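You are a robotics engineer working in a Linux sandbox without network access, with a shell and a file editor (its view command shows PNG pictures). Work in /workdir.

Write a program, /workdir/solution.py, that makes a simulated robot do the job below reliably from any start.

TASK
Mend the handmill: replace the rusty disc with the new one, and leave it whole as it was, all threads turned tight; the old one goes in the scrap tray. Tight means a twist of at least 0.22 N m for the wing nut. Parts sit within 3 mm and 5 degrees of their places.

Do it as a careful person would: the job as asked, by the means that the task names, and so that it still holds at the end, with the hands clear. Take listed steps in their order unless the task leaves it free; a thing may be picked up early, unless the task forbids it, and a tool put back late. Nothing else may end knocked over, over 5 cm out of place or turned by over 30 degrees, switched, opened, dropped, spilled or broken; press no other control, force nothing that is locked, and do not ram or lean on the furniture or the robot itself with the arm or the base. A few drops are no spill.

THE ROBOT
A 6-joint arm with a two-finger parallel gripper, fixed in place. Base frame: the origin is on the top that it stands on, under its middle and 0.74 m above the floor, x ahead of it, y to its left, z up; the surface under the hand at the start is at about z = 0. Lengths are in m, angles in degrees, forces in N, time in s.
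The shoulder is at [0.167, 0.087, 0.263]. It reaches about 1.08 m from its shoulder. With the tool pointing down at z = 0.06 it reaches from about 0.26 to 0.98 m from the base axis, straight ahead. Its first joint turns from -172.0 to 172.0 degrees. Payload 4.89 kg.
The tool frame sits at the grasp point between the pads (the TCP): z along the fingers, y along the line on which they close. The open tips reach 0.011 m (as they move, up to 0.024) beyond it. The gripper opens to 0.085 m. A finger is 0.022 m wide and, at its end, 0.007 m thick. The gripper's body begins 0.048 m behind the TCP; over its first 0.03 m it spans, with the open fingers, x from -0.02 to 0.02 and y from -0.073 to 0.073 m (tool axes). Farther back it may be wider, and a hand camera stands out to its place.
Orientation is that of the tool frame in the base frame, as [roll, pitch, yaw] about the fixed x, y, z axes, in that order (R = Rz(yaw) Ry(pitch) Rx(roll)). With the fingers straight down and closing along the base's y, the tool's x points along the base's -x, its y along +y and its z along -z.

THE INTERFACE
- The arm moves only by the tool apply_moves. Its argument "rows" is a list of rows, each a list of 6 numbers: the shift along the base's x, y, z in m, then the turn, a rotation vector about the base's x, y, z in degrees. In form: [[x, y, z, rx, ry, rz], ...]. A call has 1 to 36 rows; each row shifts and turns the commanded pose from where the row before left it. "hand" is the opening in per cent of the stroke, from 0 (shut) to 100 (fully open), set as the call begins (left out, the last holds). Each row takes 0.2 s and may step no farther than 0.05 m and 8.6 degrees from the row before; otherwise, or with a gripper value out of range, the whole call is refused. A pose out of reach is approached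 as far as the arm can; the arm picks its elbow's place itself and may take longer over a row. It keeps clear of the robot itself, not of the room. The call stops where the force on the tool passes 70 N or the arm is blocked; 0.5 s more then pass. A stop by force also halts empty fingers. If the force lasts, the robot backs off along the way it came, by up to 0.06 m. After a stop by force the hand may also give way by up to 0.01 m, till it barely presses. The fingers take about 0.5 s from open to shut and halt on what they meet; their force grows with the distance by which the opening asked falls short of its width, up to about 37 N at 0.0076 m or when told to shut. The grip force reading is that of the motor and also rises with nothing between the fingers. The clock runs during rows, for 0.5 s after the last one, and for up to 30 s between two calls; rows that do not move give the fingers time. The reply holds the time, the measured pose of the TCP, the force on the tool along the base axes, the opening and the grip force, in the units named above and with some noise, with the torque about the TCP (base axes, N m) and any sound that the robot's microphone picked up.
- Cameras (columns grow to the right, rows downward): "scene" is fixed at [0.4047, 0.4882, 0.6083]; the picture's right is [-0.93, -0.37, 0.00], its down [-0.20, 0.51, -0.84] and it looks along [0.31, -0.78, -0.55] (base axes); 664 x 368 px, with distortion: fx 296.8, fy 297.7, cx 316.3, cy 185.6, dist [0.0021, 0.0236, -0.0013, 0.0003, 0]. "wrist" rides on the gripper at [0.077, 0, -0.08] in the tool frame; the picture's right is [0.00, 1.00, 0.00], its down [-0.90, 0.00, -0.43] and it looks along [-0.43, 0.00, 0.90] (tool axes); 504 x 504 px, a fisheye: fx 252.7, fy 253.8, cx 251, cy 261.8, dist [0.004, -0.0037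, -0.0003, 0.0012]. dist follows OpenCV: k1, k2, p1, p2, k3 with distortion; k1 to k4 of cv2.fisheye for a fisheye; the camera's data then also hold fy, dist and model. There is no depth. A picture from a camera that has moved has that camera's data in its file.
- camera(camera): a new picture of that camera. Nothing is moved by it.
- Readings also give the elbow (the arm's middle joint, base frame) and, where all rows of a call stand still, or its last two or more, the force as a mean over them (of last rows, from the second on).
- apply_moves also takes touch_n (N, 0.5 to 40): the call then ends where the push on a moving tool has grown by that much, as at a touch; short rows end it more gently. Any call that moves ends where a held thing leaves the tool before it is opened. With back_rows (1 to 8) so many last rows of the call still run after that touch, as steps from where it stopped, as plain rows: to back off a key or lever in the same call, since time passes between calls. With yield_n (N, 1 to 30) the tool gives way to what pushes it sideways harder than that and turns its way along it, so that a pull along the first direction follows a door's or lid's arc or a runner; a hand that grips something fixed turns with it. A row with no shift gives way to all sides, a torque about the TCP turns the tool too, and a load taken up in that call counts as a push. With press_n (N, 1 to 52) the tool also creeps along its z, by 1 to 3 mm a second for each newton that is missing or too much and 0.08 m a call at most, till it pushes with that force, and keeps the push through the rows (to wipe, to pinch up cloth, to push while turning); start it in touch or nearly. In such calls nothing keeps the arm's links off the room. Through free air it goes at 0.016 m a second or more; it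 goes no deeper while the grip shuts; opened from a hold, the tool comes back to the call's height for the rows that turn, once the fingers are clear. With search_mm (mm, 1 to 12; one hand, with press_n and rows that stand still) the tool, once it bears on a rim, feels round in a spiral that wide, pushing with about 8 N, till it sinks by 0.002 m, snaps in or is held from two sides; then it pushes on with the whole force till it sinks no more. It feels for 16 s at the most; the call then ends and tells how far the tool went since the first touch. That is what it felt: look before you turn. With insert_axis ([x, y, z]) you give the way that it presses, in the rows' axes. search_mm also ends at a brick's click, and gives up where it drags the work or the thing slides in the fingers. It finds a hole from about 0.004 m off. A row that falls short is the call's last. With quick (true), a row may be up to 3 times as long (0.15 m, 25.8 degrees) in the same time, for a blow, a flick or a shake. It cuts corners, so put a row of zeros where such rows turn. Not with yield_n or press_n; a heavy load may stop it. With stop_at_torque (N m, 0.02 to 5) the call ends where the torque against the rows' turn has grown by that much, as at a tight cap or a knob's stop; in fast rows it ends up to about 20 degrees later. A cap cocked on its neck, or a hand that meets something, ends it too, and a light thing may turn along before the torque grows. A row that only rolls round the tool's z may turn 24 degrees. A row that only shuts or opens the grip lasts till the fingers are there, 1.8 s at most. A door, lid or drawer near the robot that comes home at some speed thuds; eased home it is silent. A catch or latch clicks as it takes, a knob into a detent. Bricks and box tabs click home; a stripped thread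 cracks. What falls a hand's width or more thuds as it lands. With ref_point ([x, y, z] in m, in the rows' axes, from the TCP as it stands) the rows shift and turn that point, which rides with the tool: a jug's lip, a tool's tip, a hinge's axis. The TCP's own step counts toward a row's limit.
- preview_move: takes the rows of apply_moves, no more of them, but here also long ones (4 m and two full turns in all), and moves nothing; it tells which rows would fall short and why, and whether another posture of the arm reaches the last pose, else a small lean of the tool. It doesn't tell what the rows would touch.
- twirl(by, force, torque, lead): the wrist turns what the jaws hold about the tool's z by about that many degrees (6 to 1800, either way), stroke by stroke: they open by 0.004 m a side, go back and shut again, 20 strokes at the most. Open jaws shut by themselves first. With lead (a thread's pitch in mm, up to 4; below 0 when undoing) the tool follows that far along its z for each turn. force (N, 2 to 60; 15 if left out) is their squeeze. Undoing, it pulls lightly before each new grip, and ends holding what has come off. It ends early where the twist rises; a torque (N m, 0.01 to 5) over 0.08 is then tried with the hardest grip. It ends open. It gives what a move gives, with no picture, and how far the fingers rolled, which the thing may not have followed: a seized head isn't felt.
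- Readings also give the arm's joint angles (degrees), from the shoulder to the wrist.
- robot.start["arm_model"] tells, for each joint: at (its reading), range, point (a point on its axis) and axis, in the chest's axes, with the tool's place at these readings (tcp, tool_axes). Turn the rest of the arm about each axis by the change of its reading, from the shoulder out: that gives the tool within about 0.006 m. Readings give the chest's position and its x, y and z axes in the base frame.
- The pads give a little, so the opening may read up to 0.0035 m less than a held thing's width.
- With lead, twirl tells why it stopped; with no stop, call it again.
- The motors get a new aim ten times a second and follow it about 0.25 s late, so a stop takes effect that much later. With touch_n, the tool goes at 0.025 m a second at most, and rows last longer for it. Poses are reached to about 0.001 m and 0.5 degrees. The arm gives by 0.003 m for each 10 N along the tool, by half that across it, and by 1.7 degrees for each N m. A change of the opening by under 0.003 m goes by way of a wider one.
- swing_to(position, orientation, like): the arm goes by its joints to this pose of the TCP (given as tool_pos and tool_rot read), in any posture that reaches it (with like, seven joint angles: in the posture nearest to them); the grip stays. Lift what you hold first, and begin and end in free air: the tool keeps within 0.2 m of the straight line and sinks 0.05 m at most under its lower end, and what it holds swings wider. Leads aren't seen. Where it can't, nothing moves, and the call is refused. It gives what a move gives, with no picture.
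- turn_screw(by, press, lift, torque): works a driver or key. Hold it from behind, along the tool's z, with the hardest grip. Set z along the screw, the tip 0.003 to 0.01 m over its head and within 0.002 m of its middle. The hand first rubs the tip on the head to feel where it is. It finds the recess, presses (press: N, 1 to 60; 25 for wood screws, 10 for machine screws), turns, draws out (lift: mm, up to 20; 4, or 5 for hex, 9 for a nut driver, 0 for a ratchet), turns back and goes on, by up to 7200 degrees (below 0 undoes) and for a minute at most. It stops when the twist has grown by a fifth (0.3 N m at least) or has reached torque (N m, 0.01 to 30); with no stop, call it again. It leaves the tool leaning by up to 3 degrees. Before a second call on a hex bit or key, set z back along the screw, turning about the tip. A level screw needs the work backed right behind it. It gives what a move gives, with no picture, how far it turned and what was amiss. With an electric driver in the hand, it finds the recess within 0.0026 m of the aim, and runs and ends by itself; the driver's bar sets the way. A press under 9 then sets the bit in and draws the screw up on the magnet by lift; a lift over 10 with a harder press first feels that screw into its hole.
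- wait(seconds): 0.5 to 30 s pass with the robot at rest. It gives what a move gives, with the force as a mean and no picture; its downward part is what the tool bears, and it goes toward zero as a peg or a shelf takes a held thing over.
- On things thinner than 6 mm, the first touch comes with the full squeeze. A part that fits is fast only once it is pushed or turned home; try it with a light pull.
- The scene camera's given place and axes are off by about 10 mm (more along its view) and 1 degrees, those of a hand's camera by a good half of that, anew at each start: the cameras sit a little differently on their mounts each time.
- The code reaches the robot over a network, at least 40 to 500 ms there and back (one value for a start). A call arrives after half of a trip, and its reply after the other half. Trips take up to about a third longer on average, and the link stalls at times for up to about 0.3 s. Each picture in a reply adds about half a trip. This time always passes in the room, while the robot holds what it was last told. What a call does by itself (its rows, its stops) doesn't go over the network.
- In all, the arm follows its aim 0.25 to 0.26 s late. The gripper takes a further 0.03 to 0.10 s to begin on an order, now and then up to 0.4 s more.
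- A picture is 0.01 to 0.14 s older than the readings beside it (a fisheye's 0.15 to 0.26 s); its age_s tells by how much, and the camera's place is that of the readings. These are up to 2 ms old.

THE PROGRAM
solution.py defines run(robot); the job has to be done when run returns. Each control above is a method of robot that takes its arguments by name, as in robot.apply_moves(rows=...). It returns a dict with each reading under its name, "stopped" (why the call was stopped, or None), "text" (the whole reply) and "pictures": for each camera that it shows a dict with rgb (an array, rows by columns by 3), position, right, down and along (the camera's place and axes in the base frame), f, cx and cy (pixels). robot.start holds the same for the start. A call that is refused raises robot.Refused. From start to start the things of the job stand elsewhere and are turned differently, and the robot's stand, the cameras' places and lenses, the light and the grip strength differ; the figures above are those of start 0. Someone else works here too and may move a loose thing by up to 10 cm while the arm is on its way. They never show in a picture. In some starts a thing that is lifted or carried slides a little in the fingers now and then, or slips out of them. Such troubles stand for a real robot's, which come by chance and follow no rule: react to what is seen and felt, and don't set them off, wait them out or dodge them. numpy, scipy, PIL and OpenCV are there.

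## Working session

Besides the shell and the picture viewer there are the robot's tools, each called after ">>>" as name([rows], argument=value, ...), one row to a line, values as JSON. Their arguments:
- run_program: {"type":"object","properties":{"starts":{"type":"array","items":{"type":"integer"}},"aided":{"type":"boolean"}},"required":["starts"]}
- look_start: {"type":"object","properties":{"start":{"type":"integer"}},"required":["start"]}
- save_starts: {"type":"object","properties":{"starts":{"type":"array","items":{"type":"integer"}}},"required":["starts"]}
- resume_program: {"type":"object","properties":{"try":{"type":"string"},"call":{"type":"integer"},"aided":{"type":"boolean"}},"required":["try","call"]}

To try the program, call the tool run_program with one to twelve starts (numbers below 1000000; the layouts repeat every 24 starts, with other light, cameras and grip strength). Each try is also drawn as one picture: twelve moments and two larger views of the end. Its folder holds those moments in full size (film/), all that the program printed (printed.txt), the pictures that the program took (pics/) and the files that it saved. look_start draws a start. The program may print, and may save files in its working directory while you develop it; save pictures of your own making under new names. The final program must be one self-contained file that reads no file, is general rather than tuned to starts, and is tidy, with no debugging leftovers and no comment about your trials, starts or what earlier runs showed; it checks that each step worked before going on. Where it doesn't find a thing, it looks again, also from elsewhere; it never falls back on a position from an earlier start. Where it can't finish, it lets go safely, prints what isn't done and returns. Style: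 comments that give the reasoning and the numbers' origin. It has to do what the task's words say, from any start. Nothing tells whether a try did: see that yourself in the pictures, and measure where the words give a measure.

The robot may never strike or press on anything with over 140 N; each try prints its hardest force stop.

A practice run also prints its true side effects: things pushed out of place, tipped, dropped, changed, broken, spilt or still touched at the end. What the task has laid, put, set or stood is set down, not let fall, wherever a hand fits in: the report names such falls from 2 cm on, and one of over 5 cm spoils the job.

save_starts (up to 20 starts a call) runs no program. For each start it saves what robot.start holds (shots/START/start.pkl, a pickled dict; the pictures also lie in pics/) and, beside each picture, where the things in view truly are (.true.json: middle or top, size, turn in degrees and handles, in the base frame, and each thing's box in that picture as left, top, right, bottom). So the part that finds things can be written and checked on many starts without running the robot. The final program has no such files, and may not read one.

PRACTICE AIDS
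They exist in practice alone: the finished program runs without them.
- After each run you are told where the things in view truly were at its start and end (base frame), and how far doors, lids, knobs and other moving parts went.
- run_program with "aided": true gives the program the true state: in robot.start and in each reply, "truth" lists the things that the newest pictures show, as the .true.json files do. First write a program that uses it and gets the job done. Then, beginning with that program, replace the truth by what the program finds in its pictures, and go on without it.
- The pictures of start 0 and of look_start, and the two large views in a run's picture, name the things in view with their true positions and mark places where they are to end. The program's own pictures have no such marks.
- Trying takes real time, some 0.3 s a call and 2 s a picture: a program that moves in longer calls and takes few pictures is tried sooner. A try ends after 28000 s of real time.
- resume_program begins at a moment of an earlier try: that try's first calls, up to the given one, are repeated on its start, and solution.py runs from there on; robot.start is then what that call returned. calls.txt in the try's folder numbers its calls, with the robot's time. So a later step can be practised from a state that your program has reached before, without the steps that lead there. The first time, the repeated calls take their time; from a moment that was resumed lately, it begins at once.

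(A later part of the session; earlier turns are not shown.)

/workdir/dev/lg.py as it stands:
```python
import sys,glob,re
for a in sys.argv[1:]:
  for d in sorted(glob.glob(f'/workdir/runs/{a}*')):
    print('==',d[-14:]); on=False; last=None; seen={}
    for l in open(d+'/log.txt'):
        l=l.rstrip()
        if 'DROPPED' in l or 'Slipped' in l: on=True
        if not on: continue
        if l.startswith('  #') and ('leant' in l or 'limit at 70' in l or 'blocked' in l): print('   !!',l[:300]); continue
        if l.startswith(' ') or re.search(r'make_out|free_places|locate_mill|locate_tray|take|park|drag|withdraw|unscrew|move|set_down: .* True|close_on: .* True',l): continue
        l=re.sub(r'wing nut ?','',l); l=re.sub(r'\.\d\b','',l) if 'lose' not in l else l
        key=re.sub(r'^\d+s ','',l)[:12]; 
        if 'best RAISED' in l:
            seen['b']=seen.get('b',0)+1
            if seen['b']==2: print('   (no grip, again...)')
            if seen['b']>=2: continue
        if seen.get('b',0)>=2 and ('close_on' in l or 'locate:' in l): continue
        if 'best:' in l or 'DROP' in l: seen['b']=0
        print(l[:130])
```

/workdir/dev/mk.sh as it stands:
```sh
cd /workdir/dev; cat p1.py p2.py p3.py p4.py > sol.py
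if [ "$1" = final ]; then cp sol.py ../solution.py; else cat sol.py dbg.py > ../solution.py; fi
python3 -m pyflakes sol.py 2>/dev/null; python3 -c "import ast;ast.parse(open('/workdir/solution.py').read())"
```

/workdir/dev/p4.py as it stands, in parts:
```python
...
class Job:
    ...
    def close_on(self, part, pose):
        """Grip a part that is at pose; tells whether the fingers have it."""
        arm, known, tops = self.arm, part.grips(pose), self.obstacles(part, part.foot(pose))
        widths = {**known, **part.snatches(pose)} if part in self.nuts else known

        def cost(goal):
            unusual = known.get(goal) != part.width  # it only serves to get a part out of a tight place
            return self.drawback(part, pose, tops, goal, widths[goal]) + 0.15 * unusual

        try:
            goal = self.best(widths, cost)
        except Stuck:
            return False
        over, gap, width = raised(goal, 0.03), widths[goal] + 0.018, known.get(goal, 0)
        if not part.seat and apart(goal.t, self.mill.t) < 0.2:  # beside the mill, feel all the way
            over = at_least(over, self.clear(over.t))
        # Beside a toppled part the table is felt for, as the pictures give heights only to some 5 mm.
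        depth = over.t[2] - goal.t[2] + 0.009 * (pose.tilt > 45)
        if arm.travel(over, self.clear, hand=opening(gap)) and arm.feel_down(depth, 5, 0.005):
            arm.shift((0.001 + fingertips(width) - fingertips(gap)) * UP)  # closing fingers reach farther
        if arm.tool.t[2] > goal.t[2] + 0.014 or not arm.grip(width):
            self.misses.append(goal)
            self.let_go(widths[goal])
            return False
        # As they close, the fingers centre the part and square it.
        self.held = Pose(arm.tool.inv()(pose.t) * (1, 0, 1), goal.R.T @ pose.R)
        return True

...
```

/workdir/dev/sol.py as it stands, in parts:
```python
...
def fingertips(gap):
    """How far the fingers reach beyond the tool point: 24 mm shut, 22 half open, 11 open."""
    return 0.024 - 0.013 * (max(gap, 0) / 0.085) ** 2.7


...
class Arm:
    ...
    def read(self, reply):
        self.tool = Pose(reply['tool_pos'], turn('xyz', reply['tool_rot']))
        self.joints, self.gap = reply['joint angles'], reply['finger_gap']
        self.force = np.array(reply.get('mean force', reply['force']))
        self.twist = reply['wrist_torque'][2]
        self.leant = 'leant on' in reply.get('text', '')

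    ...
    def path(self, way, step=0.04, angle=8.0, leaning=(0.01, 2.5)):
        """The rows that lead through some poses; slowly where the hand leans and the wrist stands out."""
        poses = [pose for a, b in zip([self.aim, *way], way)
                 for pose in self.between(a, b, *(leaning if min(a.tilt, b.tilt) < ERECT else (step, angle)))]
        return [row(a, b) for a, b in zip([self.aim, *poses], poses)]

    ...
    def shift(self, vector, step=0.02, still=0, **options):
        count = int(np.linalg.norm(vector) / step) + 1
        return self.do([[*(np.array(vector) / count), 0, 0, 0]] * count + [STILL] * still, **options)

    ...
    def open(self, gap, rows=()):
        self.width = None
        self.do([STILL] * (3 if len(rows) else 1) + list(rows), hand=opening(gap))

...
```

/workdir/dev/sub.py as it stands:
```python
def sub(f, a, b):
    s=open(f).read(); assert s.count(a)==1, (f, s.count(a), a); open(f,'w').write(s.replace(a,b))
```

>>> run_program(starts=[13008,13009,13010,13011,13012,13013,13014,13015,13016,13017,13018,13019], aided=true)

```text
start 13008: the program ran to its end; ended at 712 s after 637 calls; force stops 0; side effects: none; picture: runs/073_start13008/film.png
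truly, at the start (base frame, m): handmill body middle [0.326, -0.073, 0.07], turned -172.0 degrees; new disc middle [0.732, 0.078, 0.023], turned 100.0 degrees; mill yoke middle [0.325, -0.064, 0.117], turned -172.0 degrees; wing nut middle [0.388, -0.054, 0.14], turned -172.0 degrees; wing nut middle [0.261, -0.073, 0.14], turned -172.0 degrees; rusty disc middle [0.325, -0.064, 0.099], turned -172.0 degrees; scrap tray top [0.109, -0.283, 0.004], turned -164.0 degrees
truly, at the end (base frame, m): handmill body middle [0.354, -0.079, 0.07], turned -174.0 degrees; new disc middle [0.733, 0.077, 0.023], turned 100.0 degrees; mill yoke middle [0.353, -0.069, 0.117], turned -174.0 degrees; wing nut middle [0.571, 0.042, 0.022], turned 120.0 degrees; wing nut middle [0.297, -0.14, 0.027], turned 114.0 degrees; rusty disc middle [0.353, -0.069, 0.099], turned -174.0 degrees; scrap tray top [0.109, -0.283, 0.004], turned -164.0 degrees; mill parts board middle [0.669, 0.076, 0.005], turned -113.0 degrees
The wing nut has slipped and is fetched again.
The wing nut has slipped and is fetched again.
nut parked 465.8
The wing nut has slipped and is fetched again.
STUCK the wing nut would not go where it should
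t 711.8 calls 637

start 13009: the program ran to its end; ended at 582 s after 415 calls; force stops 0; side effects: none; picture: runs/073_start13009/film.png
truly, at the start (base frame, m): handmill body middle [0.446, -0.07, 0.07], turned -76.0 degrees; new disc middle [0.297, 0.171, 0.023], turned 9.0 degrees; mill yoke middle [0.436, -0.072, 0.117], turned -76.0 degrees; wing nut middle [0.421, -0.01, 0.14], turned -76.0 degrees; wing nut middle [0.451, -0.134, 0.14], turned -76.0 degrees; rusty disc middle [0.436, -0.072, 0.099], turned -76.0 degrees; scrap tray top [0.624, -0.293, 0.004], turned -63.0 degrees; scrap tray middle [0.624, -0.293, 0.014], turned -63.0 degrees
truly, at the end (base frame, m): handmill body middle [0.445, -0.069, 0.07], turned -76.0 degrees; new disc middle [0.297, 0.171, 0.023], turned 9.0 degrees; mill yoke middle [0.436, -0.072, 0.117], turned -76.0 degrees; wing nut middle [0.442, 0.049, 0.008], turned 50.0 degrees; wing nut middle [0.437, -0.191, 0.013], turned -86.0 degrees; rusty disc middle [0.436, -0.072, 0.099], turned -76.0 degrees; scrap tray top [0.624, -0.293, 0.004], turned -63.0 degrees; mill leaflet middle [0.794, -0.006, 0.133], turned -45.0 degrees; scrap tray middle [0.624, -0.293, 0.014], turned -63.0 degrees
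The wing nut has slipped and is fetched again.
STUCK the wing nut would not go where it should
The wing nut has slipped and is fetched again.
STUCK the wing nut cannot be found
t 582.1 calls 415

start 13010: the program ran to its end; ended at 469 s after 283 calls; force stops 0; side effects: none; picture: runs/073_start13010/film.png
truly, at the start (base frame, m): handmill body middle [0.164, 0.495, 0.07], turned 45.0 degrees; new disc middle [0.041, 0.358, 0.013], turned 9.0 degrees; mill yoke middle [0.171, 0.488, 0.117], turned 45.0 degrees; wing nut middle [0.126, 0.443, 0.14], turned 45.0 degrees; wing nut middle [0.217, 0.533, 0.14], turned 45.0 degrees; rusty disc middle [0.171, 0.488, 0.099], turned 45.0 degrees; scrap tray top [0.333, 0.689, 0.004], turned 18.0 degrees; scrap tray middle [0.333, 0.689, 0.014], turned 18.0 degrees
truly, at the end (base frame, m): handmill body middle [0.164, 0.494, 0.07], turned 45.0 degrees; new disc middle [0.041, 0.358, 0.013], turned 9.0 degrees; mill yoke middle [0.171, 0.487, 0.117], turned 45.0 degrees; wing nut middle [0.486, 0.627, 0.012], turned 133.0 degrees; wing nut middle [0.236, 0.282, 0.012], turned -100.0 degrees; rusty disc middle [0.171, 0.487, 0.099], turned 45.0 degrees; scrap tray top [0.333, 0.689, 0.004], turned 18.0 degrees; scrap tray middle [0.333, 0.689, 0.014], turned 18.0 degrees
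The wing nut has slipped and is fetched again.
nut parked 218.6
The wing nut has slipped and is fetched again.
nut parked 465.8
t 469.0 calls 283

start 13011: the program ran to its end; ended at 747 s after 418 calls; force stops 1, the hardest at 70 N; side effects: none; picture: runs/073_start13011/film.png
truly, at the start (base frame, m): handmill body middle [0.275, -0.312, 0.07], turned -92.0 degrees; new disc middle [0.403, -0.05, 0.023], turned -170.0 degrees; mill yoke middle [0.265, -0.312, 0.117], turned -92.0 degrees; wing nut middle [0.268, -0.248, 0.14], turned -92.0 degrees; wing nut middle [0.262, -0.376, 0.14], turned -92.0 degrees; rusty disc middle [0.265, -0.312, 0.099], turned -92.0 degrees; scrap tray top [0.219, -0.594, 0.004], turned -61.0 degrees; scrap tray middle [0.219, -0.594, 0.014], turned -61.0 degrees; mill leaflet middle [0.568, -0.525, 0.133], turned -94.0 degrees
truly, at the end (base frame, m): handmill body middle [0.275, -0.312, 0.07], turned -92.0 degrees; new disc middle [0.407, -0.047, 0.023], turned -170.0 degrees; mill yoke middle [0.265, -0.312, 0.117], turned -92.0 degrees; wing nut middle [0.524, 0.001, 0.012], turned 20.0 degrees; wing nut middle [0.483, 0.093, 0.012], turned 180.0 degrees; rusty disc middle [0.265, -0.312, 0.099], turned -92.0 degrees; scrap tray top [0.219, -0.594, 0.004], turned -61.0 degrees; mill parts board middle [0.302, -0.015, 0.005], turned -84.0 degrees
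The wing nut has slipped and is fetched again.
nut parked 318.4
The wing nut has slipped and is fetched again.
nut parked 743.8
t 747.0 calls 418

start 13012: the program ran to its end; ended at 1220 s after 579 calls; force stops 0; side effects: none; picture: runs/073_start13012/film.png
truly, at the start (base frame, m): handmill body middle [0.406, 0.01, 0.07], turned -43.0 degrees; new disc middle [0.322, 0.319, 0.023], turned 118.0 degrees; mill yoke middle [0.399, 0.003, 0.117], turned -43.0 degrees; wing nut middle [0.352, 0.046, 0.14], turned -43.0 degrees; wing nut middle [0.445, -0.041, 0.14], turned -43.0 degrees; rusty disc middle [0.399, 0.003, 0.099], turned -43.0 degrees; scrap tray top [0.571, -0.211, 0.004], turned -17.0 degrees; mill leaflet middle [0.823, -0.091, 0.133], turned -43.0 degrees
truly, at the end (base frame, m): handmill body middle [0.404, 0.009, 0.07], turned -43.0 degrees; new disc middle [0.322, 0.319, 0.023], turned 118.0 degrees; mill yoke middle [0.398, 0.002, 0.117], turned -43.0 degrees; wing nut middle [0.397, -0.245, 0.012], turned 40.0 degrees; wing nut middle [0.418, 0.112, 0.027], turned -93.0 degrees; rusty disc middle [0.398, 0.002, 0.099], turned -42.0 degrees; scrap tray top [0.571, -0.211, 0.004], turned -17.0 degrees; mill leaflet middle [0.823, -0.091, 0.133], turned -43.0 degrees
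The wing nut has slipped and is fetched again.
The wing nut has slipped and is fetched again.
The wing nut has slipped and is fetched again.
The wing nut has slipped and is fetched again.
nut parked 942.6
The wing nut has slipped and is fetched again.
STUCK the wing nut cannot be found
t 1220.0 calls 579

start 13013: the program ran to its end; ended at 751 s after 426 calls; force stops 0; side effects: none; picture: runs/073_start13013/film.png
truly, at the start (base frame, m): handmill body middle [0.342, 0.011, 0.07], turned -165.0 degrees; new disc middle [0.558, 0.185, 0.022], turned -28.0 degrees; mill yoke middle [0.339, 0.02, 0.117], turned -165.0 degrees; wing nut middle [0.401, 0.037, 0.14], turned -165.0 degrees; wing nut middle [0.277, 0.004, 0.14], turned -165.0 degrees; rusty disc middle [0.339, 0.02, 0.099], turned -165.0 degrees; scrap tray top [0.214, -0.245, 0.004], turned -144.0 degrees; mill parts board middle [0.608, 0.32, 0.005], turned -125.0 degrees
truly, at the end (base frame, m): handmill body middle [0.371, 0.014, 0.07], turned -167.0 degrees; new disc middle [0.558, 0.185, 0.022], turned -28.0 degrees; mill yoke middle [0.369, 0.023, 0.117], turned -167.0 degrees; wing nut middle [0.482, 0.297, 0.022], turned 100.0 degrees; wing nut middle [0.293, 0.041, 0.032], turned 57.0 degrees; rusty disc middle [0.368, 0.024, 0.099], turned -168.0 degrees
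The wing nut has slipped and is fetched again.
The wing nut has slipped and is fetched again.
nut parked 465.2
The wing nut has slipped and is fetched again.
STUCK the wing nut cannot be found
t 750.8 calls 426

start 13014: the program ran to its end; ended at 1082 s after 553 calls; force stops 0; side effects: none; picture: runs/073_start13014/film.png
truly, at the start (base frame, m): handmill body middle [0.307, 0.162, 0.07], turned -127.0 degrees; new disc middle [0.37, 0.434, 0.023], turned 79.0 degrees; mill yoke middle [0.299, 0.168, 0.117], turned -127.0 degrees; wing nut middle [0.337, 0.219, 0.14], turned -127.0 degrees; wing nut middle [0.261, 0.117, 0.14], turned -127.0 degrees; rusty disc middle [0.299, 0.168, 0.099], turned -127.0 degrees; scrap tray top [0.283, -0.161, 0.004], turned -99.0 degrees; mill leaflet middle [0.578, -0.105, 0.133], turned -91.0 degrees
truly, at the end (base frame, m): handmill body middle [0.318, 0.163, 0.07], turned -121.0 degrees; new disc middle [0.37, 0.434, 0.023], turned 79.0 degrees; mill yoke middle [0.31, 0.168, 0.117], turned -122.0 degrees; wing nut middle [0.328, 0.557, 0.022], turned 60.0 degrees; wing nut middle [0.317, 0.116, 0.027], turned 67.0 degrees; rusty disc middle [0.31, 0.168, 0.099], turned -121.0 degrees; scrap tray top [0.283, -0.161, 0.004], turned -99.0 degrees; mill leaflet middle [0.578, -0.105, 0.133], turned -91.0 degrees
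The wing nut has slipped and is fetched again.
The wing nut has slipped and is fetched again.
The wing nut has slipped and is fetched again.
The wing nut has slipped and is fetched again.
nut parked 570.3
The wing nut has slipped and is fetched again.
The wing nut has slipped and is fetched again.
STUCK the wing nut cannot be found
t 1082.1 calls 553

start 13015: the program ran to its end; ended at 628 s after 358 calls; force stops 0; side effects: none; picture: runs/073_start13015/film.png
truly, at the start (base frame, m): handmill body middle [0.49, -0.143, 0.07], turned -39.0 degrees; new disc middle [0.429, 0.105, 0.021], turned 102.0 degrees; mill yoke middle [0.484, -0.151, 0.117], turned -39.0 degrees; wing nut middle [0.434, -0.111, 0.14], turned -39.0 degrees; wing nut middle [0.534, -0.191, 0.14], turned -39.0 degrees; rusty disc middle [0.484, -0.151, 0.099], turned -39.0 degrees; scrap tray top [0.714, -0.36, 0.004], turned -65.0 degrees; scrap tray middle [0.714, -0.36, 0.014], turned -65.0 degrees
truly, at the end (base frame, m): handmill body middle [0.49, -0.143, 0.07], turned -39.0 degrees; new disc middle [0.429, 0.105, 0.021], turned 102.0 degrees; mill yoke middle [0.484, -0.151, 0.117], turned -39.0 degrees; wing nut middle [0.424, 0.234, 0.022], turned 0.0 degrees; wing nut middle [0.554, 0.086, 0.012], turned 40.0 degrees; rusty disc middle [0.484, -0.151, 0.099], turned -39.0 degrees; scrap tray top [0.714, -0.36, 0.004], turned -65.0 degrees; mill parts board middle [0.33, 0.229, 0.005], turned -25.0 degrees; mill leaflet middle [0.851, -0.107, 0.133], turned -37.0 degrees
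The wing nut has slipped and is fetched again.
nut parked 308.0
The wing nut has slipped and is fetched again.
nut parked 625.2
t 628.3 calls 358

start 13016: the program ran to its end; ended at 527 s after 324 calls; force stops 0; side effects: none; picture: runs/073_start13016/film.png
truly, at the start (base frame, m): handmill body middle [0.36, -0.213, 0.07], turned 142.0 degrees; new disc middle [0.772, -0.344, 0.023], turned -100.0 degrees; mill yoke middle [0.366, -0.205, 0.117], turned 142.0 degrees; wing nut middle [0.416, -0.244, 0.14], turned 142.0 degrees; wing nut middle [0.315, -0.165, 0.14], turned 142.0 degrees; rusty disc middle [0.366, -0.205, 0.099], turned 142.0 degrees; scrap tray top [0.072, -0.278, 0.004], turned -170.0 degrees; mill parts board middle [0.742, -0.259, 0.005], turned -154.0 degrees
truly, at the end (base frame, m): handmill body middle [0.359, -0.212, 0.07], turned 142.0 degrees; new disc middle [0.772, -0.344, 0.023], turned -100.0 degrees; mill yoke middle [0.365, -0.204, 0.117], turned 142.0 degrees; wing nut middle [0.618, -0.212, 0.022], turned 40.0 degrees; wing nut middle [0.346, -0.133, 0.032], turned 34.0 degrees; rusty disc middle [0.365, -0.204, 0.099], turned 142.0 degrees; scrap tray top [0.072, -0.278, 0.004], turned -170.0 degrees
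The wing nut has slipped and is fetched again.
nut parked 215.6
The wing nut has slipped and is fetched again.
STUCK the wing nut would not go where it should
t 527.0 calls 324

start 13017: the program ran to its end; ended at 605 s after 385 calls; force stops 0; side effects: none; picture: runs/073_start13017/film.png
truly, at the start (base frame, m): handmill body middle [0.445, -0.071, 0.07], turned -10.0 degrees; new disc middle [0.283, 0.257, 0.023], turned 15.0 degrees; mill yoke middle [0.443, -0.081, 0.117], turned -10.0 degrees; wing nut middle [0.38, -0.069, 0.14], turned -10.0 degrees; wing nut middle [0.506, -0.092, 0.14], turned -10.0 degrees; rusty disc middle [0.443, -0.081, 0.099], turned -10.0 degrees; scrap tray top [0.643, -0.26, 0.004], turned -44.0 degrees; scrap tray middle [0.643, -0.26, 0.014], turned -44.0 degrees
truly, at the end (base frame, m): handmill body middle [0.444, -0.07, 0.07], turned -10.0 degrees; new disc middle [0.283, 0.257, 0.023], turned 15.0 degrees; mill yoke middle [0.442, -0.08, 0.117], turned -10.0 degrees; wing nut middle [0.544, -0.171, 0.014], turned 169.0 degrees; rusty disc middle [0.442, -0.08, 0.099], turned -10.0 degrees; scrap tray top [0.643, -0.26, 0.004], turned -44.0 degrees; scrap tray middle [0.643, -0.26, 0.014], turned -44.0 degrees
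The wing nut has slipped and is fetched again.
STUCK the wing nut cannot be found
The wing nut has slipped and is fetched again.
STUCK the wing nut cannot be found
t 605.3 calls 385

start 13018: the program ran to its end; ended at 745 s after 449 calls; force stops 0; side effects: none; picture: runs/073_start13018/film.png
truly, at the start (base frame, m): handmill body middle [0.371, -0.293, 0.07], turned -158.0 degrees; new disc middle [0.67, -0.317, 0.023], turned 24.0 degrees; mill yoke middle [0.368, -0.283, 0.117], turned -158.0 degrees; wing nut middle [0.427, -0.26, 0.14], turned -158.0 degrees; wing nut middle [0.308, -0.307, 0.14], turned -158.0 degrees; rusty disc middle [0.368, -0.283, 0.099], turned -158.0 degrees; scrap tray top [0.117, -0.284, 0.004], turned -165.0 degrees; mill leaflet middle [0.089, -0.579, 0.133], turned 180.0 degrees; scrap tray middle [0.117, -0.284, 0.014], turned -165.0 degrees
truly, at the end (base frame, m): handmill body middle [0.371, -0.292, 0.07], turned -159.0 degrees; new disc middle [0.67, -0.318, 0.023], turned 24.0 degrees; mill yoke middle [0.367, -0.283, 0.117], turned -159.0 degrees; wing nut middle [0.608, -0.193, 0.022], turned -20.0 degrees; wing nut middle [0.704, -0.184, 0.022], turned 160.0 degrees; rusty disc middle [0.367, -0.283, 0.099], turned -159.0 degrees; scrap tray top [0.117, -0.284, 0.004], turned -165.0 degrees; mill parts board middle [0.727, -0.252, 0.005], turned -155.0 degrees
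The wing nut has slipped and is fetched again.
nut parked 355.7
The wing nut has slipped and is fetched again.
nut parked 741.9
t 744.7 calls 449

start 13019: the program ran to its end; ended at 987 s after 472 calls; force stops 0; side effects: none; picture: runs/073_start13019/film.png
truly, at the start (base frame, m): handmill body middle [0.409, 0.21, 0.07], turned 27.0 degrees; new disc middle [0.071, 0.412, 0.023], turned -52.0 degrees; mill yoke middle [0.413, 0.201, 0.117], turned 27.0 degrees; wing nut middle [0.356, 0.173, 0.14], turned 27.0 degrees; wing nut middle [0.47, 0.23, 0.14], turned 27.0 degrees; rusty disc middle [0.413, 0.201, 0.099], turned 27.0 degrees; scrap tray top [0.672, 0.231, 0.004], turned 17.0 degrees
truly, at the end (base frame, m): handmill body middle [0.408, 0.21, 0.07], turned 26.0 degrees; new disc middle [0.071, 0.412, 0.023], turned -52.0 degrees; mill yoke middle [0.413, 0.201, 0.117], turned 26.0 degrees; wing nut middle [0.181, 0.372, 0.022], turned 140.0 degrees; wing nut middle [0.566, 0.432, 0.014], turned -112.0 degrees; rusty disc middle [0.413, 0.201, 0.099], turned 26.0 degrees; scrap tray top [0.672, 0.231, 0.004], turned 17.0 degrees; scrap tray middle [0.672, 0.231, 0.014], turned 17.0 degrees; mill leaflet middle [0.708, 0.517, 0.133], turned -10.0 degrees
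The wing nut has slipped and is fetched again.
nut parked 383.6
The wing nut has slipped and is fetched again.
The wing nut has slipped and is fetched again.
STUCK the wing nut would not go where it should
t 986.7 calls 472
```

```bash
cd /workdir; python3 dev/lg.py 073_start13008 073_start13009 073_start13011 073_start13012 073_start13013 | cut -c1-150
```

```text
== 073_start13008
249s lose: [([0.53, -0.137, 0.008], -108.0, 90), ([0.29, -0.077, 0.14], -174.0, 0)]
275s nut_on: None
284s locate: <518 -133 8 y-108 t89> err [-0  0  0] yaw -0 truetilt 90
284s best: <533 -138 27 y-18 t165> awk 0.08
306s sits_well: True held <-9 0 20 y92 t105> share 0.57 held:err [0 0 0] yaw 0 truetilt 90
306s best: <580 43 30 y173 t128> awk 0.26
315s set_down RAISED Slipped
316s lose: [([0.704, 0.137, 0.017], -106.0, 111), ([0.29, -0.077, 0.14], -174.0, 0)]
345s locate: <693 141 20 y74 t105> err [0 0 0] yaw 0 truetilt 111
345s best: <712 135 34 y-15 t150> awk 0.15
365s close_on: False
372s locate: <690 144 20 y85 t105> err [-0  0  0] yaw 0 truetilt 113
372s best: <707 142 33 y175 t180> awk 0.00
388s close_on: False
392s locate: <692 145 21 y88 t111> err [-0  1  0] yaw -0 truetilt 113
392s best: <707 145 34 y178 t165> awk 0.08
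403s close_on: False
407s locate: <684 141 17 y72 t88> err [ 0  1 -0] yaw -1 truetilt 90
407s best: <699 136 37 y-17 t165> awk 0.08
423s sits_well: True held <-9 0 21 y-92 t106> share 0.37 held:err [-0  0 -0] yaw -1 truetilt 89
423s best: <581 44 31 y-154 t130> awk 0.25
450s locate: <572 44 10 y-53 t0> err [0 1 0] yaw 0 truetilt 0
450s best: <572 44 36 y-143 t180> awk 0.00
458s sits_well: True held <0 -0 25 y-90 t180> share 0.59 held:err [ 0 -0  0] yaw 0 truetilt 3
458s best: <571 43 35 y-150 t180> awk 0.00
474s nut_on: <289 -75 128 y-173 t0> err [-0  1  0] yaw 0 truetilt 0
590s lose: [([0.571, 0.042, 0.022], 120.0, 0), ([0.297, -0.14, 0.027], 114.0, 113)]
619s nut_on: None
628s locate: <307 -134 30 y-66 t106> err [-0  0  0] yaw -0 truetilt 113
628s best RAISED Stuck a place is out of reach
628s close_on: False
634s locate: <307 -134 30 y-66 t107> err [-0  1  0] yaw -0 truetilt 113
   (no grip, again...)
== 073_start13009
170s lose: [([0.442, 0.049, 0.008], 50.0, 90), ([0.451, -0.134, 0.14], -76.0, 0)]
197s nut_on: None
206s locate: <451 41 8 y-130 t89> err [0 0 0] yaw -0 truetilt 90
206s best RAISED Stuck a place is out of reach
206s close_on: False
210s locate: <451 42 8 y-128 t88> err [0 0 0] yaw 1 truetilt 90
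   (no grip, again...)
269s nut_on: <451 -133 127 y103 t0> err [ 0  0 -0] yaw -0 truetilt 0
385s lose: [([0.442, 0.049, 0.008], 50.0, 90), ([0.437, -0.191, 0.013], -86.0, 64)]
420s nut_on: None
573s locate RAISED Stuck the cannot be found
== 073_start13011
167s lose: [([0.371, -0.201, 0.015], 100.0, 44), ([0.262, -0.376, 0.14], -92.0, 0)]
191s nut_on: None
242s locate: <370 -201 24 y-86 t180> err [-0 -0 -3. ] yaw -6 truetilt 44
242s best: <370 -200 33 y93 t165> awk 0.12
260s sits_well: True held <-1 -0 2 y-180 t15> share 0.43 held:err [-0.  -1 -3] yaw -8 truetilt 43
260s best: <479 96 27 y20 t165> awk 0.08
297s locate: <470 90 0 y-152 t0> err [ 0 -0  0. ] yaw -0 truetilt 0
297s best: <470 90 25 y117 t180> awk 0.00
309s sits_well: True held <1 0 30 y-90 t180> share 0.76 held:err [-0  0 -0] yaw -0 truetilt 0
309s best: <524 0 30 y110 t180> awk 0.00
331s nut_on: <261 -376 126 y-92 t0> err [-0 -0 -1] yaw -0 truetilt 0
446s sits_well: True held <0 0 25 y90 t180> share 0.64 held:err [ 0 -0 -0] yaw -3 truetilt 0
446s best: <484 91 25 y-30 t180> awk 0.00
455s set_down RAISED Slipped
456s lose: [([0.524, 0.001, 0.012], 20.0, 0), ([0.182, -0.449, 0.007], 49.0, 113)]
490s nut_on: None
503s locate: <172 -441 9 y-131 t101> err [-0 -0  0] yaw -0 truetilt 113
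503s best: <181 -449 25 y-101 t180> awk 0.02
522s sits_well: True held <-5 0 14 y30 t78> share 0.30 held:err [ 5  3 -0] yaw -58 truetilt 104
522s best: <475 100 22 y-130 t168> awk 0.06
564s locate: <465 91 7 y-104 t89> err [-0 -0 -0] yaw 0 truetilt 90
564s best: <482 87 25 y165 t180> awk 0.00
   !!   #333 573s take.close_on.grip n3 dz0.0 rz0 hand=35.3 -> [484.1  87.8  22.2] j7.6 F[-0.7  0.2  3.9] T[0.03, -0.01, -0.02] g43.4/0 stops so far: 
575s sits_well: True held <19 -0 14 y-90 t90> share 0.04 held:err [-0 -0 30] yaw 1 truetilt 90
575s best: <484 83 21 y110 t170> awk 0.05
604s locate: <465 93 7 y-105 t88> err [-0 -0 -0] yaw -1 truetilt 90
604s best: <483 89 25 y164 t180> awk 0.00
614s sits_well: True held <16 0 15 y-90 t91> share 0.48 held:err [0 0 0] yaw -0 truetilt 90
614s best: <482 85 22 y90 t174> awk 0.03
646s locate: <483 102 7 y-178 t89> err [ 0 -0.  -0] yaw 0 truetilt 90
646s best: <484 76 25 y91 t135> awk 0.26
664s close_on: False
672s locate: <495 102 7 y-174 t90> err [ 0  0 -0] yaw -2 truetilt 90
672s best: <497 81 26 y-84 t150> awk 0.15
691s sits_well: True held <-9 -0 25 y96 t119> share 0.39 held:err [ 0 -0  0] yaw -1 truetilt 90
691s best: <488 83 25 y98 t142> awk 0.19
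721s locate: <483 90 0 y-2 t0> err [ 0 -0  0] yaw 0 truetilt 0
721s best: <483 90 25 y-92 t180> awk 0.00
736s sits_well: True held <-0 -0 25 y-90 t180> share 0.64 held:err [ 0 -1 -0] yaw 0 truetilt 2
736s best: <484 90 25 y-90 t180> awk 0.00
== 073_start13012
197s lose: [([0.364, 0.076, 0.032], -106.0, 180), ([0.445, -0.041, 0.14], -43.0, 0)]
228s nut_on: None
242s locate: <364 77 46 y-105 t180> err [0 1 2] yaw 0 truetilt 180
242s best RAISED Stuck a place is out of reach
242s close_on: False
250s locate: <364 77 47 y-106 t180> err [0 1 3] yaw -0 truetilt 180
   (no grip, again...)
258s best: <366 81 58 y-106 t150> awk 0.18
282s sits_well: True held <-1 -0 14 y-0 t30> share 0.65 held:err [ 0  2 -6] yaw 1 truetilt 179
282s best: <193 324 47 y-120 t150> awk 0.17
322s locate: <190 320 35 y-121 t180> err [-0  0  1] yaw 0 truetilt 180
322s best: <201 314 32 y149 t120> awk 0.36
346s sits_well: False held <8 0 6 y-90 t58> share 0.60 held:err [ 2 -1.   3] yaw -0 truetilt 180
346s best: <440 331 16 y130 t148> awk 0.23
394s locate: <445 328 11 y-141 t112> err [ 0  0 -0. ] yaw -1 truetilt 113
394s best: <451 321 26 y98 t165> awk 0.08
409s sits_well: True held <2 -0 16 y-119 t80> share 0.14 held:err [ 3 16 -5] yaw -59 truetilt 180
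409s best: <435 332 23 y101 t167> awk 0.06
446s locate: <428 310 11 y-117 t110> err [-0 -0  0. ] yaw 0 truetilt 113
446s best: <438 304 25 y-147 t180> awk 0.00
465s sits_well: True held <5 0 13 y-30 t69> share 0.19 held:err [-12  -6  -0] yaw -86 truetilt 96
465s best: <184 326 34 y-130 t177> awk 0.01
511s locate: <206 341 17 y-15 t89> err [-0  0 -0] yaw -0 truetilt 90
511s best: <202 326 36 y-105 t165> awk 0.08
523s sits_well: True held <-10 0 21 y-87 t105> share 0.57 held:err [0 0 0] yaw -0 truetilt 90
523s best: <200 321 31 y174 t129> awk 0.26
532s set_down RAISED Slipped
533s lose: [([0.306, 0.422, 0.012], 136.0, 158), ([0.445, -0.041, 0.14], -42.0, 0)]
549s locate: <303 419 24 y-45 t167> err [-0 -1.   0] yaw -1 truetilt 158
549s best: <305 421 30 y-165 t180> awk 0.00
566s sits_well: True held <3 -0 12 y-120 t12> share 0.12 held:err [-12  -5  -1] yaw -43 truetilt 138
566s best: <401 -245 35 y159 t167> awk 0.06
597s set_down RAISED Slipped
599s lose: [([0.441, -0.154, 0.008], -31.0, 90)]
643s locate: <434 -164 7 y-31 t90> err [-0  0 -0] yaw -0 truetilt 90
643s best: <440 -153 26 y-61 t180> awk 0.02
663s sits_well: True held <6 0 18 y-30 t90> share 0.13 held:err [ 7.  -2  0] yaw 59 truetilt 103
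663s best: <386 -241 25 y-110 t180> awk 0.01
696s locate: <387 -228 9 y-135 t101> err [-0  0  0] yaw 0 truetilt 113
696s best: <399 -241 24 y134 t180> awk 0.00
711s sits_well: True held <16 -0 13 y-90 t78> share 0.32 held:err [ 0 -0 -0] yaw -0 truetilt 111
711s best: <397 -244 24 y-170 t167> awk 0.06
742s locate: <387 -247 11 y-78 t110> err [ 0 -0.   0. ] yaw 0 truetilt 113
742s best: <406 -243 24 y11 t150> awk 0.21
763s sits_well: True held <-9 -0 22 y89 t99> share 0.66 held:err [1 0 0] yaw 0 truetilt 112
763s best: <204 317 30 y169 t123> awk 0.32
781s set_down RAISED Slipped
782s lose: [([0.095, 0.41, 0.008], -62.0, 90), ([0.445, -0.041, 0.14], -42.0, 0)]
847s locate: <106 416 7 y116 t90> err [ 1  0 -0] yaw -1 truetilt 90
847s best: <93 410 26 y-3 t165> awk 0.09
866s sits_well: True held <17 -0 15 y-116 t76> share 0.10 held:err [-24  -4  -6] yaw -59 truetilt 14
866s best: <189 317 37 y142 t157> awk 0.15
907s locate: <170 329 11 y-38 t0> err [0 0 1. ] yaw -0 truetilt 0
907s best: <170 329 36 y-128 t180> awk 0.00
924s sits_well: True held <-0 -0 25 y-90 t180> share 0.66 held:err [0 0 1] yaw -0 truetilt 0
924s best: <395 -244 25 y130 t180> awk 0.00
956s nut_on: <445 -41 127 y-42 t0> err [ 0 -0 -0] yaw -0 truetilt 0
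1079s lose: [([0.397, -0.245, 0.012], 40.0, 0), ([0.418, 0.112, 0.027], -93.0, 113)]
1121s nut_on: None
1213s locate RAISED Stuck the cannot be found
== 073_start13013
200s set_down RAISED Slipped
201s lose: [([0.511, -0.039, 0.008], -107.0, 90), ([0.306, 0.009, 0.14], -167.0, 0)]
232s nut_on: None
242s locate: <499 -34 7 y-107 t90> err [-0  0 -0] yaw -0 truetilt 90
242s best: <510 -38 25 y12 t180> awk 0.02
266s sits_well: True held <-10 -0 17 y120 t89> share 0.12 held:err [-19  -1  -2] yaw -68 truetilt 100
266s best: <350 274 24 y39 t174> awk 0.03
278s set_down RAISED Slipped
280s lose: [([0.487, 0.036, 0.007], -17.0, 113), ([0.306, 0.009, 0.14], -167.0, 0)]
288s locate: <483 25 10 y162 t103> err [0 0 0] yaw -0 truetilt 113
288s best: <487 36 26 y12 t180> awk 0.06
302s close_on: False
306s locate: <483 25 9 y162 t102> err [0 0 0] yaw -0 truetilt 113
306s best: <487 36 25 y12 t180> awk 0.06
321s close_on: False
325s locate: <483 25 10 y162 t103> err [0 0 0] yaw -1 truetilt 113
325s best: <495 38 25 y-168 t135> awk 0.25
350s sits_well: True held <-1 -0 22 y38 t100> share 0.21 held:err [1 3 3. ] yaw -28 truetilt 87
350s best: <493 285 35 y-160 t141> awk 0.19
400s locate: <484 288 20 y-169 t108> err [-0  0  0] yaw 0 truetilt 113
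400s best: <481 308 34 y100 t150> awk 0.19
417s sits_well: True held <-9 -0 23 y-90 t102> share 0.59 held:err [-0  1 -1. ] yaw 0 truetilt 110
417s best: <497 300 31 y-170 t126> awk 0.28
448s locate: <488 298 10 y-82 t0> err [0 0 0] yaw -0 truetilt 0
448s best: <488 298 36 y-172 t180> awk 0.00
457s sits_well: True held <-0 0 27 y-90 t180> share 0.61 held:err [-0 -0.  -1] yaw -0 truetilt 2
457s best: <484 297 37 y-170 t180> awk 0.00
481s nut_on: <306 10 128 y-167 t0> err [0 1.  0] yaw -0 truetilt 0
603s lose: [([0.482, 0.297, 0.022], 100.0, 0), ([0.293, 0.041, 0.032], 57.0, 0)]
631s nut_on: None
744s locate RAISED Stuck the cannot be found
```

```bash
cd /workdir; python3 dev/lg.py 073_start13014 073_start13016 073_start13017 073_start13019 | cut -c1-150
```

```text
== 073_start13014
223s set_down RAISED Slipped
224s lose: [([0.445, 0.277, 0.007], 138.0, 113), ([0.271, 0.126, 0.14], -128.0, 0)]
259s nut_on: None
271s locate: <453 285 10 y-42 t96> err [ 0 -0  2] yaw -0 truetilt 113
271s best: <441 271 26 y47 t180> awk 0.02
295s sits_well: True held <17 -0 11 y90 t83> share 0.35 held:err [-0 -1  1] yaw -1 truetilt 111
295s best: <332 556 30 y170 t173> awk 0.03
314s set_down RAISED Slipped
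315s lose: [([0.329, 0.553, 0.018], -93.0, 90), ([0.271, 0.126, 0.14], -128.0, 0)]
342s locate: <317 553 17 y88 t89> err [ 0  0.  -0] yaw 1 truetilt 90
342s best: <343 552 35 y178 t135> awk 0.23
360s sits_well: False held <2 -0 34 y98 t137> share 0.69 held:err [-0.  -0 -4] yaw 1 truetilt 90
360s best: <489 351 31 y99 t149> awk 0.15
374s set_down RAISED Slipped
375s lose: [([0.513, 0.421, 0.008], -138.0, 90), ([0.271, 0.126, 0.14], -128.0, 0)]
396s locate: <521 411 7 y41 t89> err [ 0 -0 -0] yaw -0 truetilt 90
396s best: <507 427 26 y131 t150> awk 0.20
414s sits_well: True held <-7 0 24 y84 t120> share 0.64 held:err [-0  1 -0] yaw -0 truetilt 90
414s best: <341 560 32 y-157 t132> awk 0.24
424s set_down RAISED Slipped
425s lose: [([0.539, 0.414, 0.007], -85.0, 113), ([0.271, 0.126, 0.14], -128.0, 0)]
440s locate: <551 413 10 y92 t106> err [ 0 -0  0] yaw -2 truetilt 113
440s best: <534 412 23 y-177 t180> awk 0.00
455s sits_well: True held <-18 -0 11 y90 t73> share 0.78 held:err [0 0 0] yaw -2 truetilt 113
455s best: <331 556 33 y-10 t163> awk 0.08
496s locate: <316 555 17 y-96 t90> err [-0 -0 -0] yaw 1 truetilt 90
496s best: <342 552 35 y173 t135> awk 0.23
519s sits_well: False held <2 0 33 y-95 t136> share 0.56 held:err [-0 -0 -4] yaw 0 truetilt 89
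519s best: <317 566 39 y143 t148> awk 0.16
550s locate: <323 557 10 y-109 t0> err [ 0 -0  0] yaw -0 truetilt 0
550s best: <323 557 36 y160 t180> awk 0.00
560s sits_well: True held <0 0 25 y-90 t180> share 0.69 held:err [ 0 -0  0] yaw -0 truetilt 3
560s best: <329 556 35 y150 t180> awk 0.00
589s nut_on: <271 126 128 y-128 t0> err [ 0  0 -0. ] yaw -0 truetilt 0
715s sits_well: True held <0 0 25 y90 t180> share 0.84 held:err [-0  0 -0] yaw -1 truetilt 0
715s best: <539 267 25 y-30 t180> awk 0.00
725s set_down RAISED Slipped
726s lose: [([0.328, 0.557, 0.022], 60.0, 0), ([0.365, 0.089, 0.034], 5.0, 34)]
762s nut_on: None
833s locate: <366 90 20 y-175 t0> err [ 1  1 -2. ] yaw 0 truetilt 34
833s best: <366 90 50 y65 t180> awk 0.10
862s sits_well: True held <0 -0 34 y-120 t180> share 0.10 held:err [ 8  0 -2] yaw -31 truetilt 46
862s best: <509 316 34 y100 t180> awk 0.00
870s set_down RAISED Slipped
872s lose: [([0.317, 0.116, 0.027], 67.0, 113)]
1074s locate RAISED Stuck the cannot be found
== 073_start13016
169s lose: [([0.416, -0.244, 0.148], -153.0, 0), ([0.315, -0.165, 0.14], 142.0, 0)]
178s nut_on: <415 -243 134 y-153 t0> err [-0  0 -1] yaw -0 truetilt 0
204s sits_well: True held <0 0 27 y90 t180> share 0.70 held:err [ 0 -0 -1] yaw -0 truetilt 0
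204s best: <619 -214 37 y-50 t180> awk 0.00
225s nut_on: <314 -165 127 y141 t0> err [-0 -0 -0] yaw -0 truetilt 0
342s sits_well: True held <0 0 25 y90 t180> share 0.64 held:err [ 0 -0 -0] yaw 2 truetilt 0
342s best: <664 -299 35 y-50 t180> awk 0.00
349s set_down RAISED Slipped
350s lose: [([0.618, -0.212, 0.022], 40.0, 0), ([0.346, -0.133, 0.032], 34.0, 180)]
384s nut_on: None
398s locate: <345 -133 44 y-147 t180> err [-0 -0  0] yaw -1 truetilt 180
398s best RAISED Stuck a place is out of reach
398s close_on: False
406s locate: <345 -133 44 y-147 t180> err [-0 -0  0] yaw -1 truetilt 180
   (no grip, again...)
== 073_start13017
160s lose: [([0.432, -0.027, 0.032], 68.0, 0), ([0.505, -0.092, 0.14], -11.0, 0)]
184s nut_on: None
294s locate RAISED Stuck the cannot be found
308s nut_on: <506 -91 127 y169 t0> err [ 1  0 -0] yaw 0 truetilt 0
424s lose: [([0.544, -0.171, 0.014], 169.0, 33)]
458s nut_on: None
598s locate RAISED Stuck the cannot be found
== 073_start13019
206s lose: [([0.404, 0.105, 0.027], -33.0, 113), ([0.47, 0.23, 0.14], 26.0, 0)]
244s nut_on: None
259s locate: <397 94 28 y-31 t95> err [-0 -0  0] yaw 1 truetilt 113
259s best: <403 104 45 y-91 t180> awk 0.10
279s sits_well: True held <10 0 16 y-60 t84> share 0.14 held:err [ 0 -5  0] yaw 88 truetilt 107
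279s best: <173 371 34 y-99 t174> awk 0.03
311s locate: <172 385 19 y-126 t101> err [-1  0.   0] yaw 0 truetilt 113
311s best: <189 372 35 y-36 t150> awk 0.15
329s sits_well: True held <-9 0 24 y90 t108> share 0.48 held:err [0 0 0] yaw 0 truetilt 112
329s best: <187 380 33 y-129 t132> awk 0.24
362s locate: <182 375 10 y142 t0> err [0 0 0] yaw -0 truetilt 0
362s best: <182 375 35 y-127 t180> awk 0.00
372s sits_well: True held <0 0 25 y90 t180> share 0.70 held:err [-0  0  0] yaw 0 truetilt 1
372s best: <180 372 35 y-130 t180> awk 0.00
400s nut_on: <469 229 128 y-153 t0> err [-0 -0  0] yaw 0 truetilt 0
535s lose: [([0.181, 0.372, 0.022], 140.0, 0), ([0.484, 0.382, 0.007], -134.0, 113)]
585s nut_on: None
655s locate: <491 373 10 y-133 t103> err [-1 -0  0] yaw 0 truetilt 113
655s best: <485 380 26 y166 t165> awk 0.11
676s sits_well: True held <-2 -0 18 y-60 t89> share 0.11 held:err [ 9  3 -7] yaw 72 truetilt 169
676s best: <288 409 25 y99 t173> awk 0.03
717s locate: <287 428 24 y90 t180> err [-0 -0  0] yaw 1 truetilt 180
717s best: <289 428 26 y-180 t165> awk 0.08
734s sits_well: True held <2 0 -0 y90 t15> share 0.73 held:err [-0  0  0] yaw 1 truetilt 179
734s best: <289 458 9 y-30 t128> awk 0.44
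782s locate: <289 459 7 y-121 t89> err [-1 -0 -0] yaw 0 truetilt 90
782s best: <311 445 25 y148 t135> awk 0.26
806s sits_well: True held <5 0 31 y-81 t135> share 0.66 held:err [-0 -0  0] yaw 1 truetilt 89
806s best: <749 98 29 y60 t147> awk 0.16
818s set_down RAISED Slipped
820s lose: [([0.181, 0.372, 0.022], 140.0, 0), ([0.566, 0.432, 0.014], -112.0, 18)]
861s locate: <563 424 29 y-121 t180> err [-2 -7  3] yaw -9 truetilt 18
861s best RAISED Stuck a place is out of reach
861s close_on: False
871s locate: <563 425 29 y-121 t180> err [-2 -7.   3] yaw -9 truetilt 18
   (no grip, again...)
```

```bash
cd /workdir; for s in 13008 13012 13014 13019; do echo == $s; grep -B7 "set_down RAISED Slipped" runs/073_start$s/log.txt | grep -v "free_places\|make_out" | cut -c1-210 | tail -n 30; done; echo; grep -A3 -B4 "#333" runs/073_start13011/log.txt | cut -c1-400
```

```text
== 13008
  #246 306s take n4 dz30.0 rz0  -> [ 532.6 -137.5   55.7] j168.1 F[0.7 0.  0.2] T[-0.02, 0.01, -0.01] g41.9/26 
306s take: wing nut False
306s sits_well: wing nut True held <-9.6 0.0 20.3 y92.2 t105.2> share 0.57 held:err [0.1 0.3 0.6] yaw 0.0 truetilt 90
306s best: <580.8 43.8 30.2 y173.4 t128.9> awk 0.26
  #250 315s park.set_down.travel n36 dz176.8 rz192  -> [581.2  44.1 231.8] j-3.2 F[-0.7  0.3  0.3] T[-0.02, 0.04, 0.01] g30.3/0 
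315s set_down RAISED Slipped 
== 13012
  #247 523s take n4 dz30.0 rz0  -> [202.8 325.9  65.7] j-36.6 F[ 0.6 -0.3 -0.3] T[-0.01, -0.02, 0.01] g41.6/31 
523s take: wing nut False
523s sits_well: wing nut True held <-10.8 0.0 21.2 y-87.3 t105.6> share 0.57 held:err [0.8 0.6 0.2] yaw -0.1 truetilt 90
523s best: <200.6 321.5 31.7 y174.2 t129.1> awk 0.26
  #251 532s park.set_down.travel n36 dz97.9 rz-77  -> [217.3 379.3 217.2] j42.6 F[ 0.  -0.1  0.1] T[-0.01, -0.01, -0.01] g29.7/0 heard: thud stopped in row 28: the held thing left the tool; the commanded pose i
532s set_down RAISED Slipped 
--
566s take: wing nut False
566s sits_well: wing nut True held <3.2 -0.0 12.2 y-120.0 t12.5> share 0.12 held:err [-12.5  -5.9  -1.6] yaw -43.2 truetilt 138
566s best: <401.6 -245.7 35.3 y159.4 t167.5> awk 0.06
  #277 593s park.set_down.travel n36 dz185.4 rz-28  -> [ 474.8 -125.6  249.4] j-21.4 F[ 0.1  0.1 -0.4] T[0.0, 0.01, -0.01] g18.1/31 
  #278 597s park.set_down.travel n15 dz-186.7 rz-7  -> [ 402.1 -247.1   87. ] j-27.4 F[-0.4  0.1  0.3] T[-0.01, 0.02, 0.01] g0.0/23 heard: thud stopped in row 15: the held thing left the tool; the commanded pos
597s set_down RAISED Slipped 
--
763s take: wing nut False
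763s sits_well: wing nut True held <-9.3 -0.0 22.4 y89.7 t99.4> share 0.66 held:err [1.8 0.4 0.2] yaw 0.4 truetilt 112
763s best: <204.4 317.5 30.1 y169.5 t123.4> awk 0.32
  #357 774s park.set_down.travel n36 dz193.9 rz82  -> [475.9 115.  247.6] j84.5 F[ 0.2  0.4 -0.9] T[0.03, 0.03, -0.01] g41.9/31 
  #358 781s park.set_down.travel n36 dz-100.0 rz77  -> [224.2 354.7 186.3] j37.9 F[ 0.3 -0.1  0.6] T[0.0, -0.03, 0.03] g29.7/0 heard: thud stopped in row 30: the held thing left the tool; the commanded pose is 
781s set_down RAISED Slipped 
== 13014
--
360s take: wing nut False
360s sits_well: wing nut False held <2.6 -0.1 34.5 y98.1 t137.7> share 0.69 held:err [-0.  -0.1 -4.7] yaw 1.2 truetilt 90
360s best: <489.9 351.7 31.0 y99.3 t149.4> awk 0.15
  #201 371s park.set_down.travel n36 dz184.7 rz-72  -> [481.2 370.8 251.2] j101.5 F[ 0.2  0.9 -0.2] T[0.0, 0.01, -0.02] g41.7/36 
  #202 374s park.set_down.travel n23 dz-191.0 rz-6  -> [490.7 351.4 196. ] j112.4 F[ 0.5  0.  -0.3] T[0.01, 0.0, -0.02] g30.3/0 heard: thud stopped in row 9: the held thing left the tool; the commanded pose is 
374s set_down RAISED Slipped 
--
  #229 414s take n4 dz30.0 rz0  -> [506.5 427.2  50.8] j91.0 F[ 0.3  0.2 -1. ] T[0.03, 0.01, -0.02] g41.9/36 
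414s take: wing nut False
414s sits_well: wing nut True held <-7.7 0.0 24.6 y84.9 t120.6> share 0.64 held:err [-0.8  1.1 -0.6] yaw -0.3 truetilt 90
414s best: <341.5 560.6 32.3 y-157.5 t132.4> awk 0.24
  #233 424s park.set_down.travel n36 dz170.4 rz70  -> [386.2 532.6 253.2] j40.8 F[0.4 1.2 0.1] T[0.0, 0.02, -0.01] g30.4/0 heard: thud stopped in row 30: the held thing left the tool; the commanded pose is now 
424s set_down RAISED Slipped 
--
715s best: <539.0 267.0 25.5 y-30.0 t180.0> awk 0.00
  #363 718s park.set_down.travel n1 dz10.5 rz0  -> [268.3 125.5 193.2] j-170.2 F[-0.4  0.9  1.1] T[-0.02, -0.03, 0.01] g41.5/36 
  #364 720s park.set_down.travel n2 dz0.0 rz0  -> [269.6 126.  193.9] j-171.4 F[-0.3  0.2 -0.8] T[-0.02, 0.01, -0.05] g41.5/37 
  #365 721s park.set_down.travel n3 dz0.0 rz0 hand=63.5 -> [269.5 126.  193.6] j-171.4 F[-0.2  0.1 -0.1] T[0.02, 0.0, -0.01] g54.5/0 
  #366 723s park.set_down.travel n2 dz10.0 rz0  -> [270.4 126.3 203.8] j-170.1 F[ 0.5  0.4 -0.2] T[0.03, 0.0, 0.0] g54.5/0 
  #367 725s park.set_down.travel n4 dz0.0 rz0 hand=35.3 -> [270.4 126.2 203.8] j-170.1 F[ 0.  -0.  -0.1] T[0.0, -0.01, -0.02] g30.5/0 
DROPPED wing nut in park.set_down.travel row 1/23 at [270.4 126.2 203.8]
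725s set_down RAISED Slipped 
--
  #448 862s take n4 dz30.0 rz0  -> [364.5  91.   75.1] j107.4 F[ -1.7   4.8 -15.1] T[-0.02, -0.06, -0.46] g29.6/37 
862s take: wing nut False
862s sits_well: wing nut True held <0.2 -0.0 34.4 y-120.0 t180.0> share 0.10 held:err [ 8.6  0.2 -2.3] yaw -31.6 truetilt 46
862s best: <509.0 316.8 34.4 y100.0 t180.0> awk 0.00
  #452 870s park.set_down.travel n26 dz-17.5 rz35  -> [508.9 318.1  63.4] j101.2 F[-0.5  0.8  1.1] T[-0.01, -0.02, -0.06] g0.0/27 
870s set_down RAISED Slipped 
== 13019
  #367 806s take n4 dz30.0 rz0  -> [311.5 445.   55.3] j49.2 F[-0.6  0.7  0. ] T[0.0, 0.0, -0.01] g41.6/31 
806s take: wing nut False
806s sits_well: wing nut True held <5.3 0.0 31.2 y-81.5 t135.5> share 0.66 held:err [-0.2 -0.7  0.1] yaw 1.6 truetilt 89
806s best: <749.7 98.5 29.1 y60.0 t147.2> awk 0.16
  #371 818s park.set_down.travel n36 dz194.5 rz-39  -> [511.1 342.1 250.9] j94.4 F[-0.2 -0.2 -0.3] T[-0.01, 0.01, 0.02] g30.0/0 heard: thud stopped in row 36: the held thing left the tool; the commanded pose is
818s set_down RAISED Slipped 

564s best: <482.6 87.2 25.7 y165.8 t180.0> awk 0.00
  #330 568s take.close_on.travel n5 dz-75.3 rz-10 hand=70.6 -> [482.7  88.5  54.6] j7.8 F[-0.1 -0.2 -0.7] T[0.02, -0.01, 0.0] g60.7/0 
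  #331 571s take.close_on.feel_down n8 dz-39.0 rz0 touch=5 -> [484.3  88.4  19.6] j7.7 F[-1.2  0.   3.6] T[0.0, 0.0, -0.02] g57.5/0 stopped in row 8: TOUCH
  #332 572s take.close_on n1 dz4.1 rz0  -> [484.1  87.7  21.7] j7.6 F[-0.4 -0.5  0.5] T[-0.01, 0.0, 0.01] g59.9/0 
  #333 573s take.close_on.grip n3 dz0.0 rz0 hand=35.3 -> [484.1  87.8  22.2] j7.6 F[-0.7  0.2  3.9] T[0.03, -0.01, -0.02] g43.4/0 stops so far: 1, the hardest at 70 N stopped in row 1: the force on the tool passed its limit at 70 N (the readings are from after the stop); the commanded pose is now the measured one
573s close_on: wing nut True
  #334 575s take n4 dz30.0 rz0  -> [483.5  87.7  53. ] j7.7 F[-0.1  0.3 -0.2] T[-0.03, 0.03, -0.01] g43.4/0 stops so far: 1, the hardest at 70 N
575s take: wing nut False
```

```bash
cd /workdir; python3 - <<'E'
import glob,re,os,collections
tot=collections.Counter(); runs=0
for d in sorted(glob.glob('runs/0[3-7]*_start*')):
    p=d+'/printed.txt'
    if not os.path.exists(p): continue
    T=open(p).read(); L=open(d+'/log.txt').read() if os.path.exists(d+'/log.txt') else ''
    if 'DROPPED' in L or 'nut parked' in T or 'STUCK' in T: continue
    if not ('mended' in T or 'Stopped' in T): continue
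    runs+=1; s=re.findall(r'The (.*?) has slipped',T); tot.update(s)
    if 'wing nut' in s or 'Stopped' in T:
        where=re.findall(r'(\w+) RAISED Slipped',L)
        print(d[5:],s,'OK' if 'mended' in T else re.search(r'Stopped.*?\.',T)[0], where[:6])
print(runs,tot)
E
```

```text
035_start1014 [] Stopped, as the mill does not slide. []
040_start1070 [] Stopped, as the wing nut cannot be found. []
042_start4014 [] Stopped, as something is in the way of the arm. []
047_start4014 ['wing nut'] OK ['start_thread', 'screw_on']
048_start6006 [] Stopped, as a wing nut is not seen on its stud. []
051_start6026 [] Stopped, as the table shows too little grain to calibrate the camera. []
062_start12000 ['rusty disc', 'wing nut', 'wing nut'] OK []
065_start12024 ['wing nut'] Stopped, as the arm cannot get to where it has to go. []
072_start14000 ['yoke', 'yoke'] Stopped, as the wing nut cannot be found. ['fit_part', 'fit_part']
072_start14002 ['wing nut', 'wing nut'] OK ['set_down', 'park', 'set_down', 'park']
177 Counter({'yoke': 11, 'rusty disc': 8, 'wing nut': 6, 'new disc': 5})
```

```bash
cd /workdir/dev; cat > ed.py <<'E'
from sub import sub
f='p4.py'
sub(f,'''arm.shift((0.001 + fingertips(width)''','''arm.shift((0.003 + fingertips(width)''')
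E
python3 ed.py; sh mk.sh
```

```text
(no output)
```

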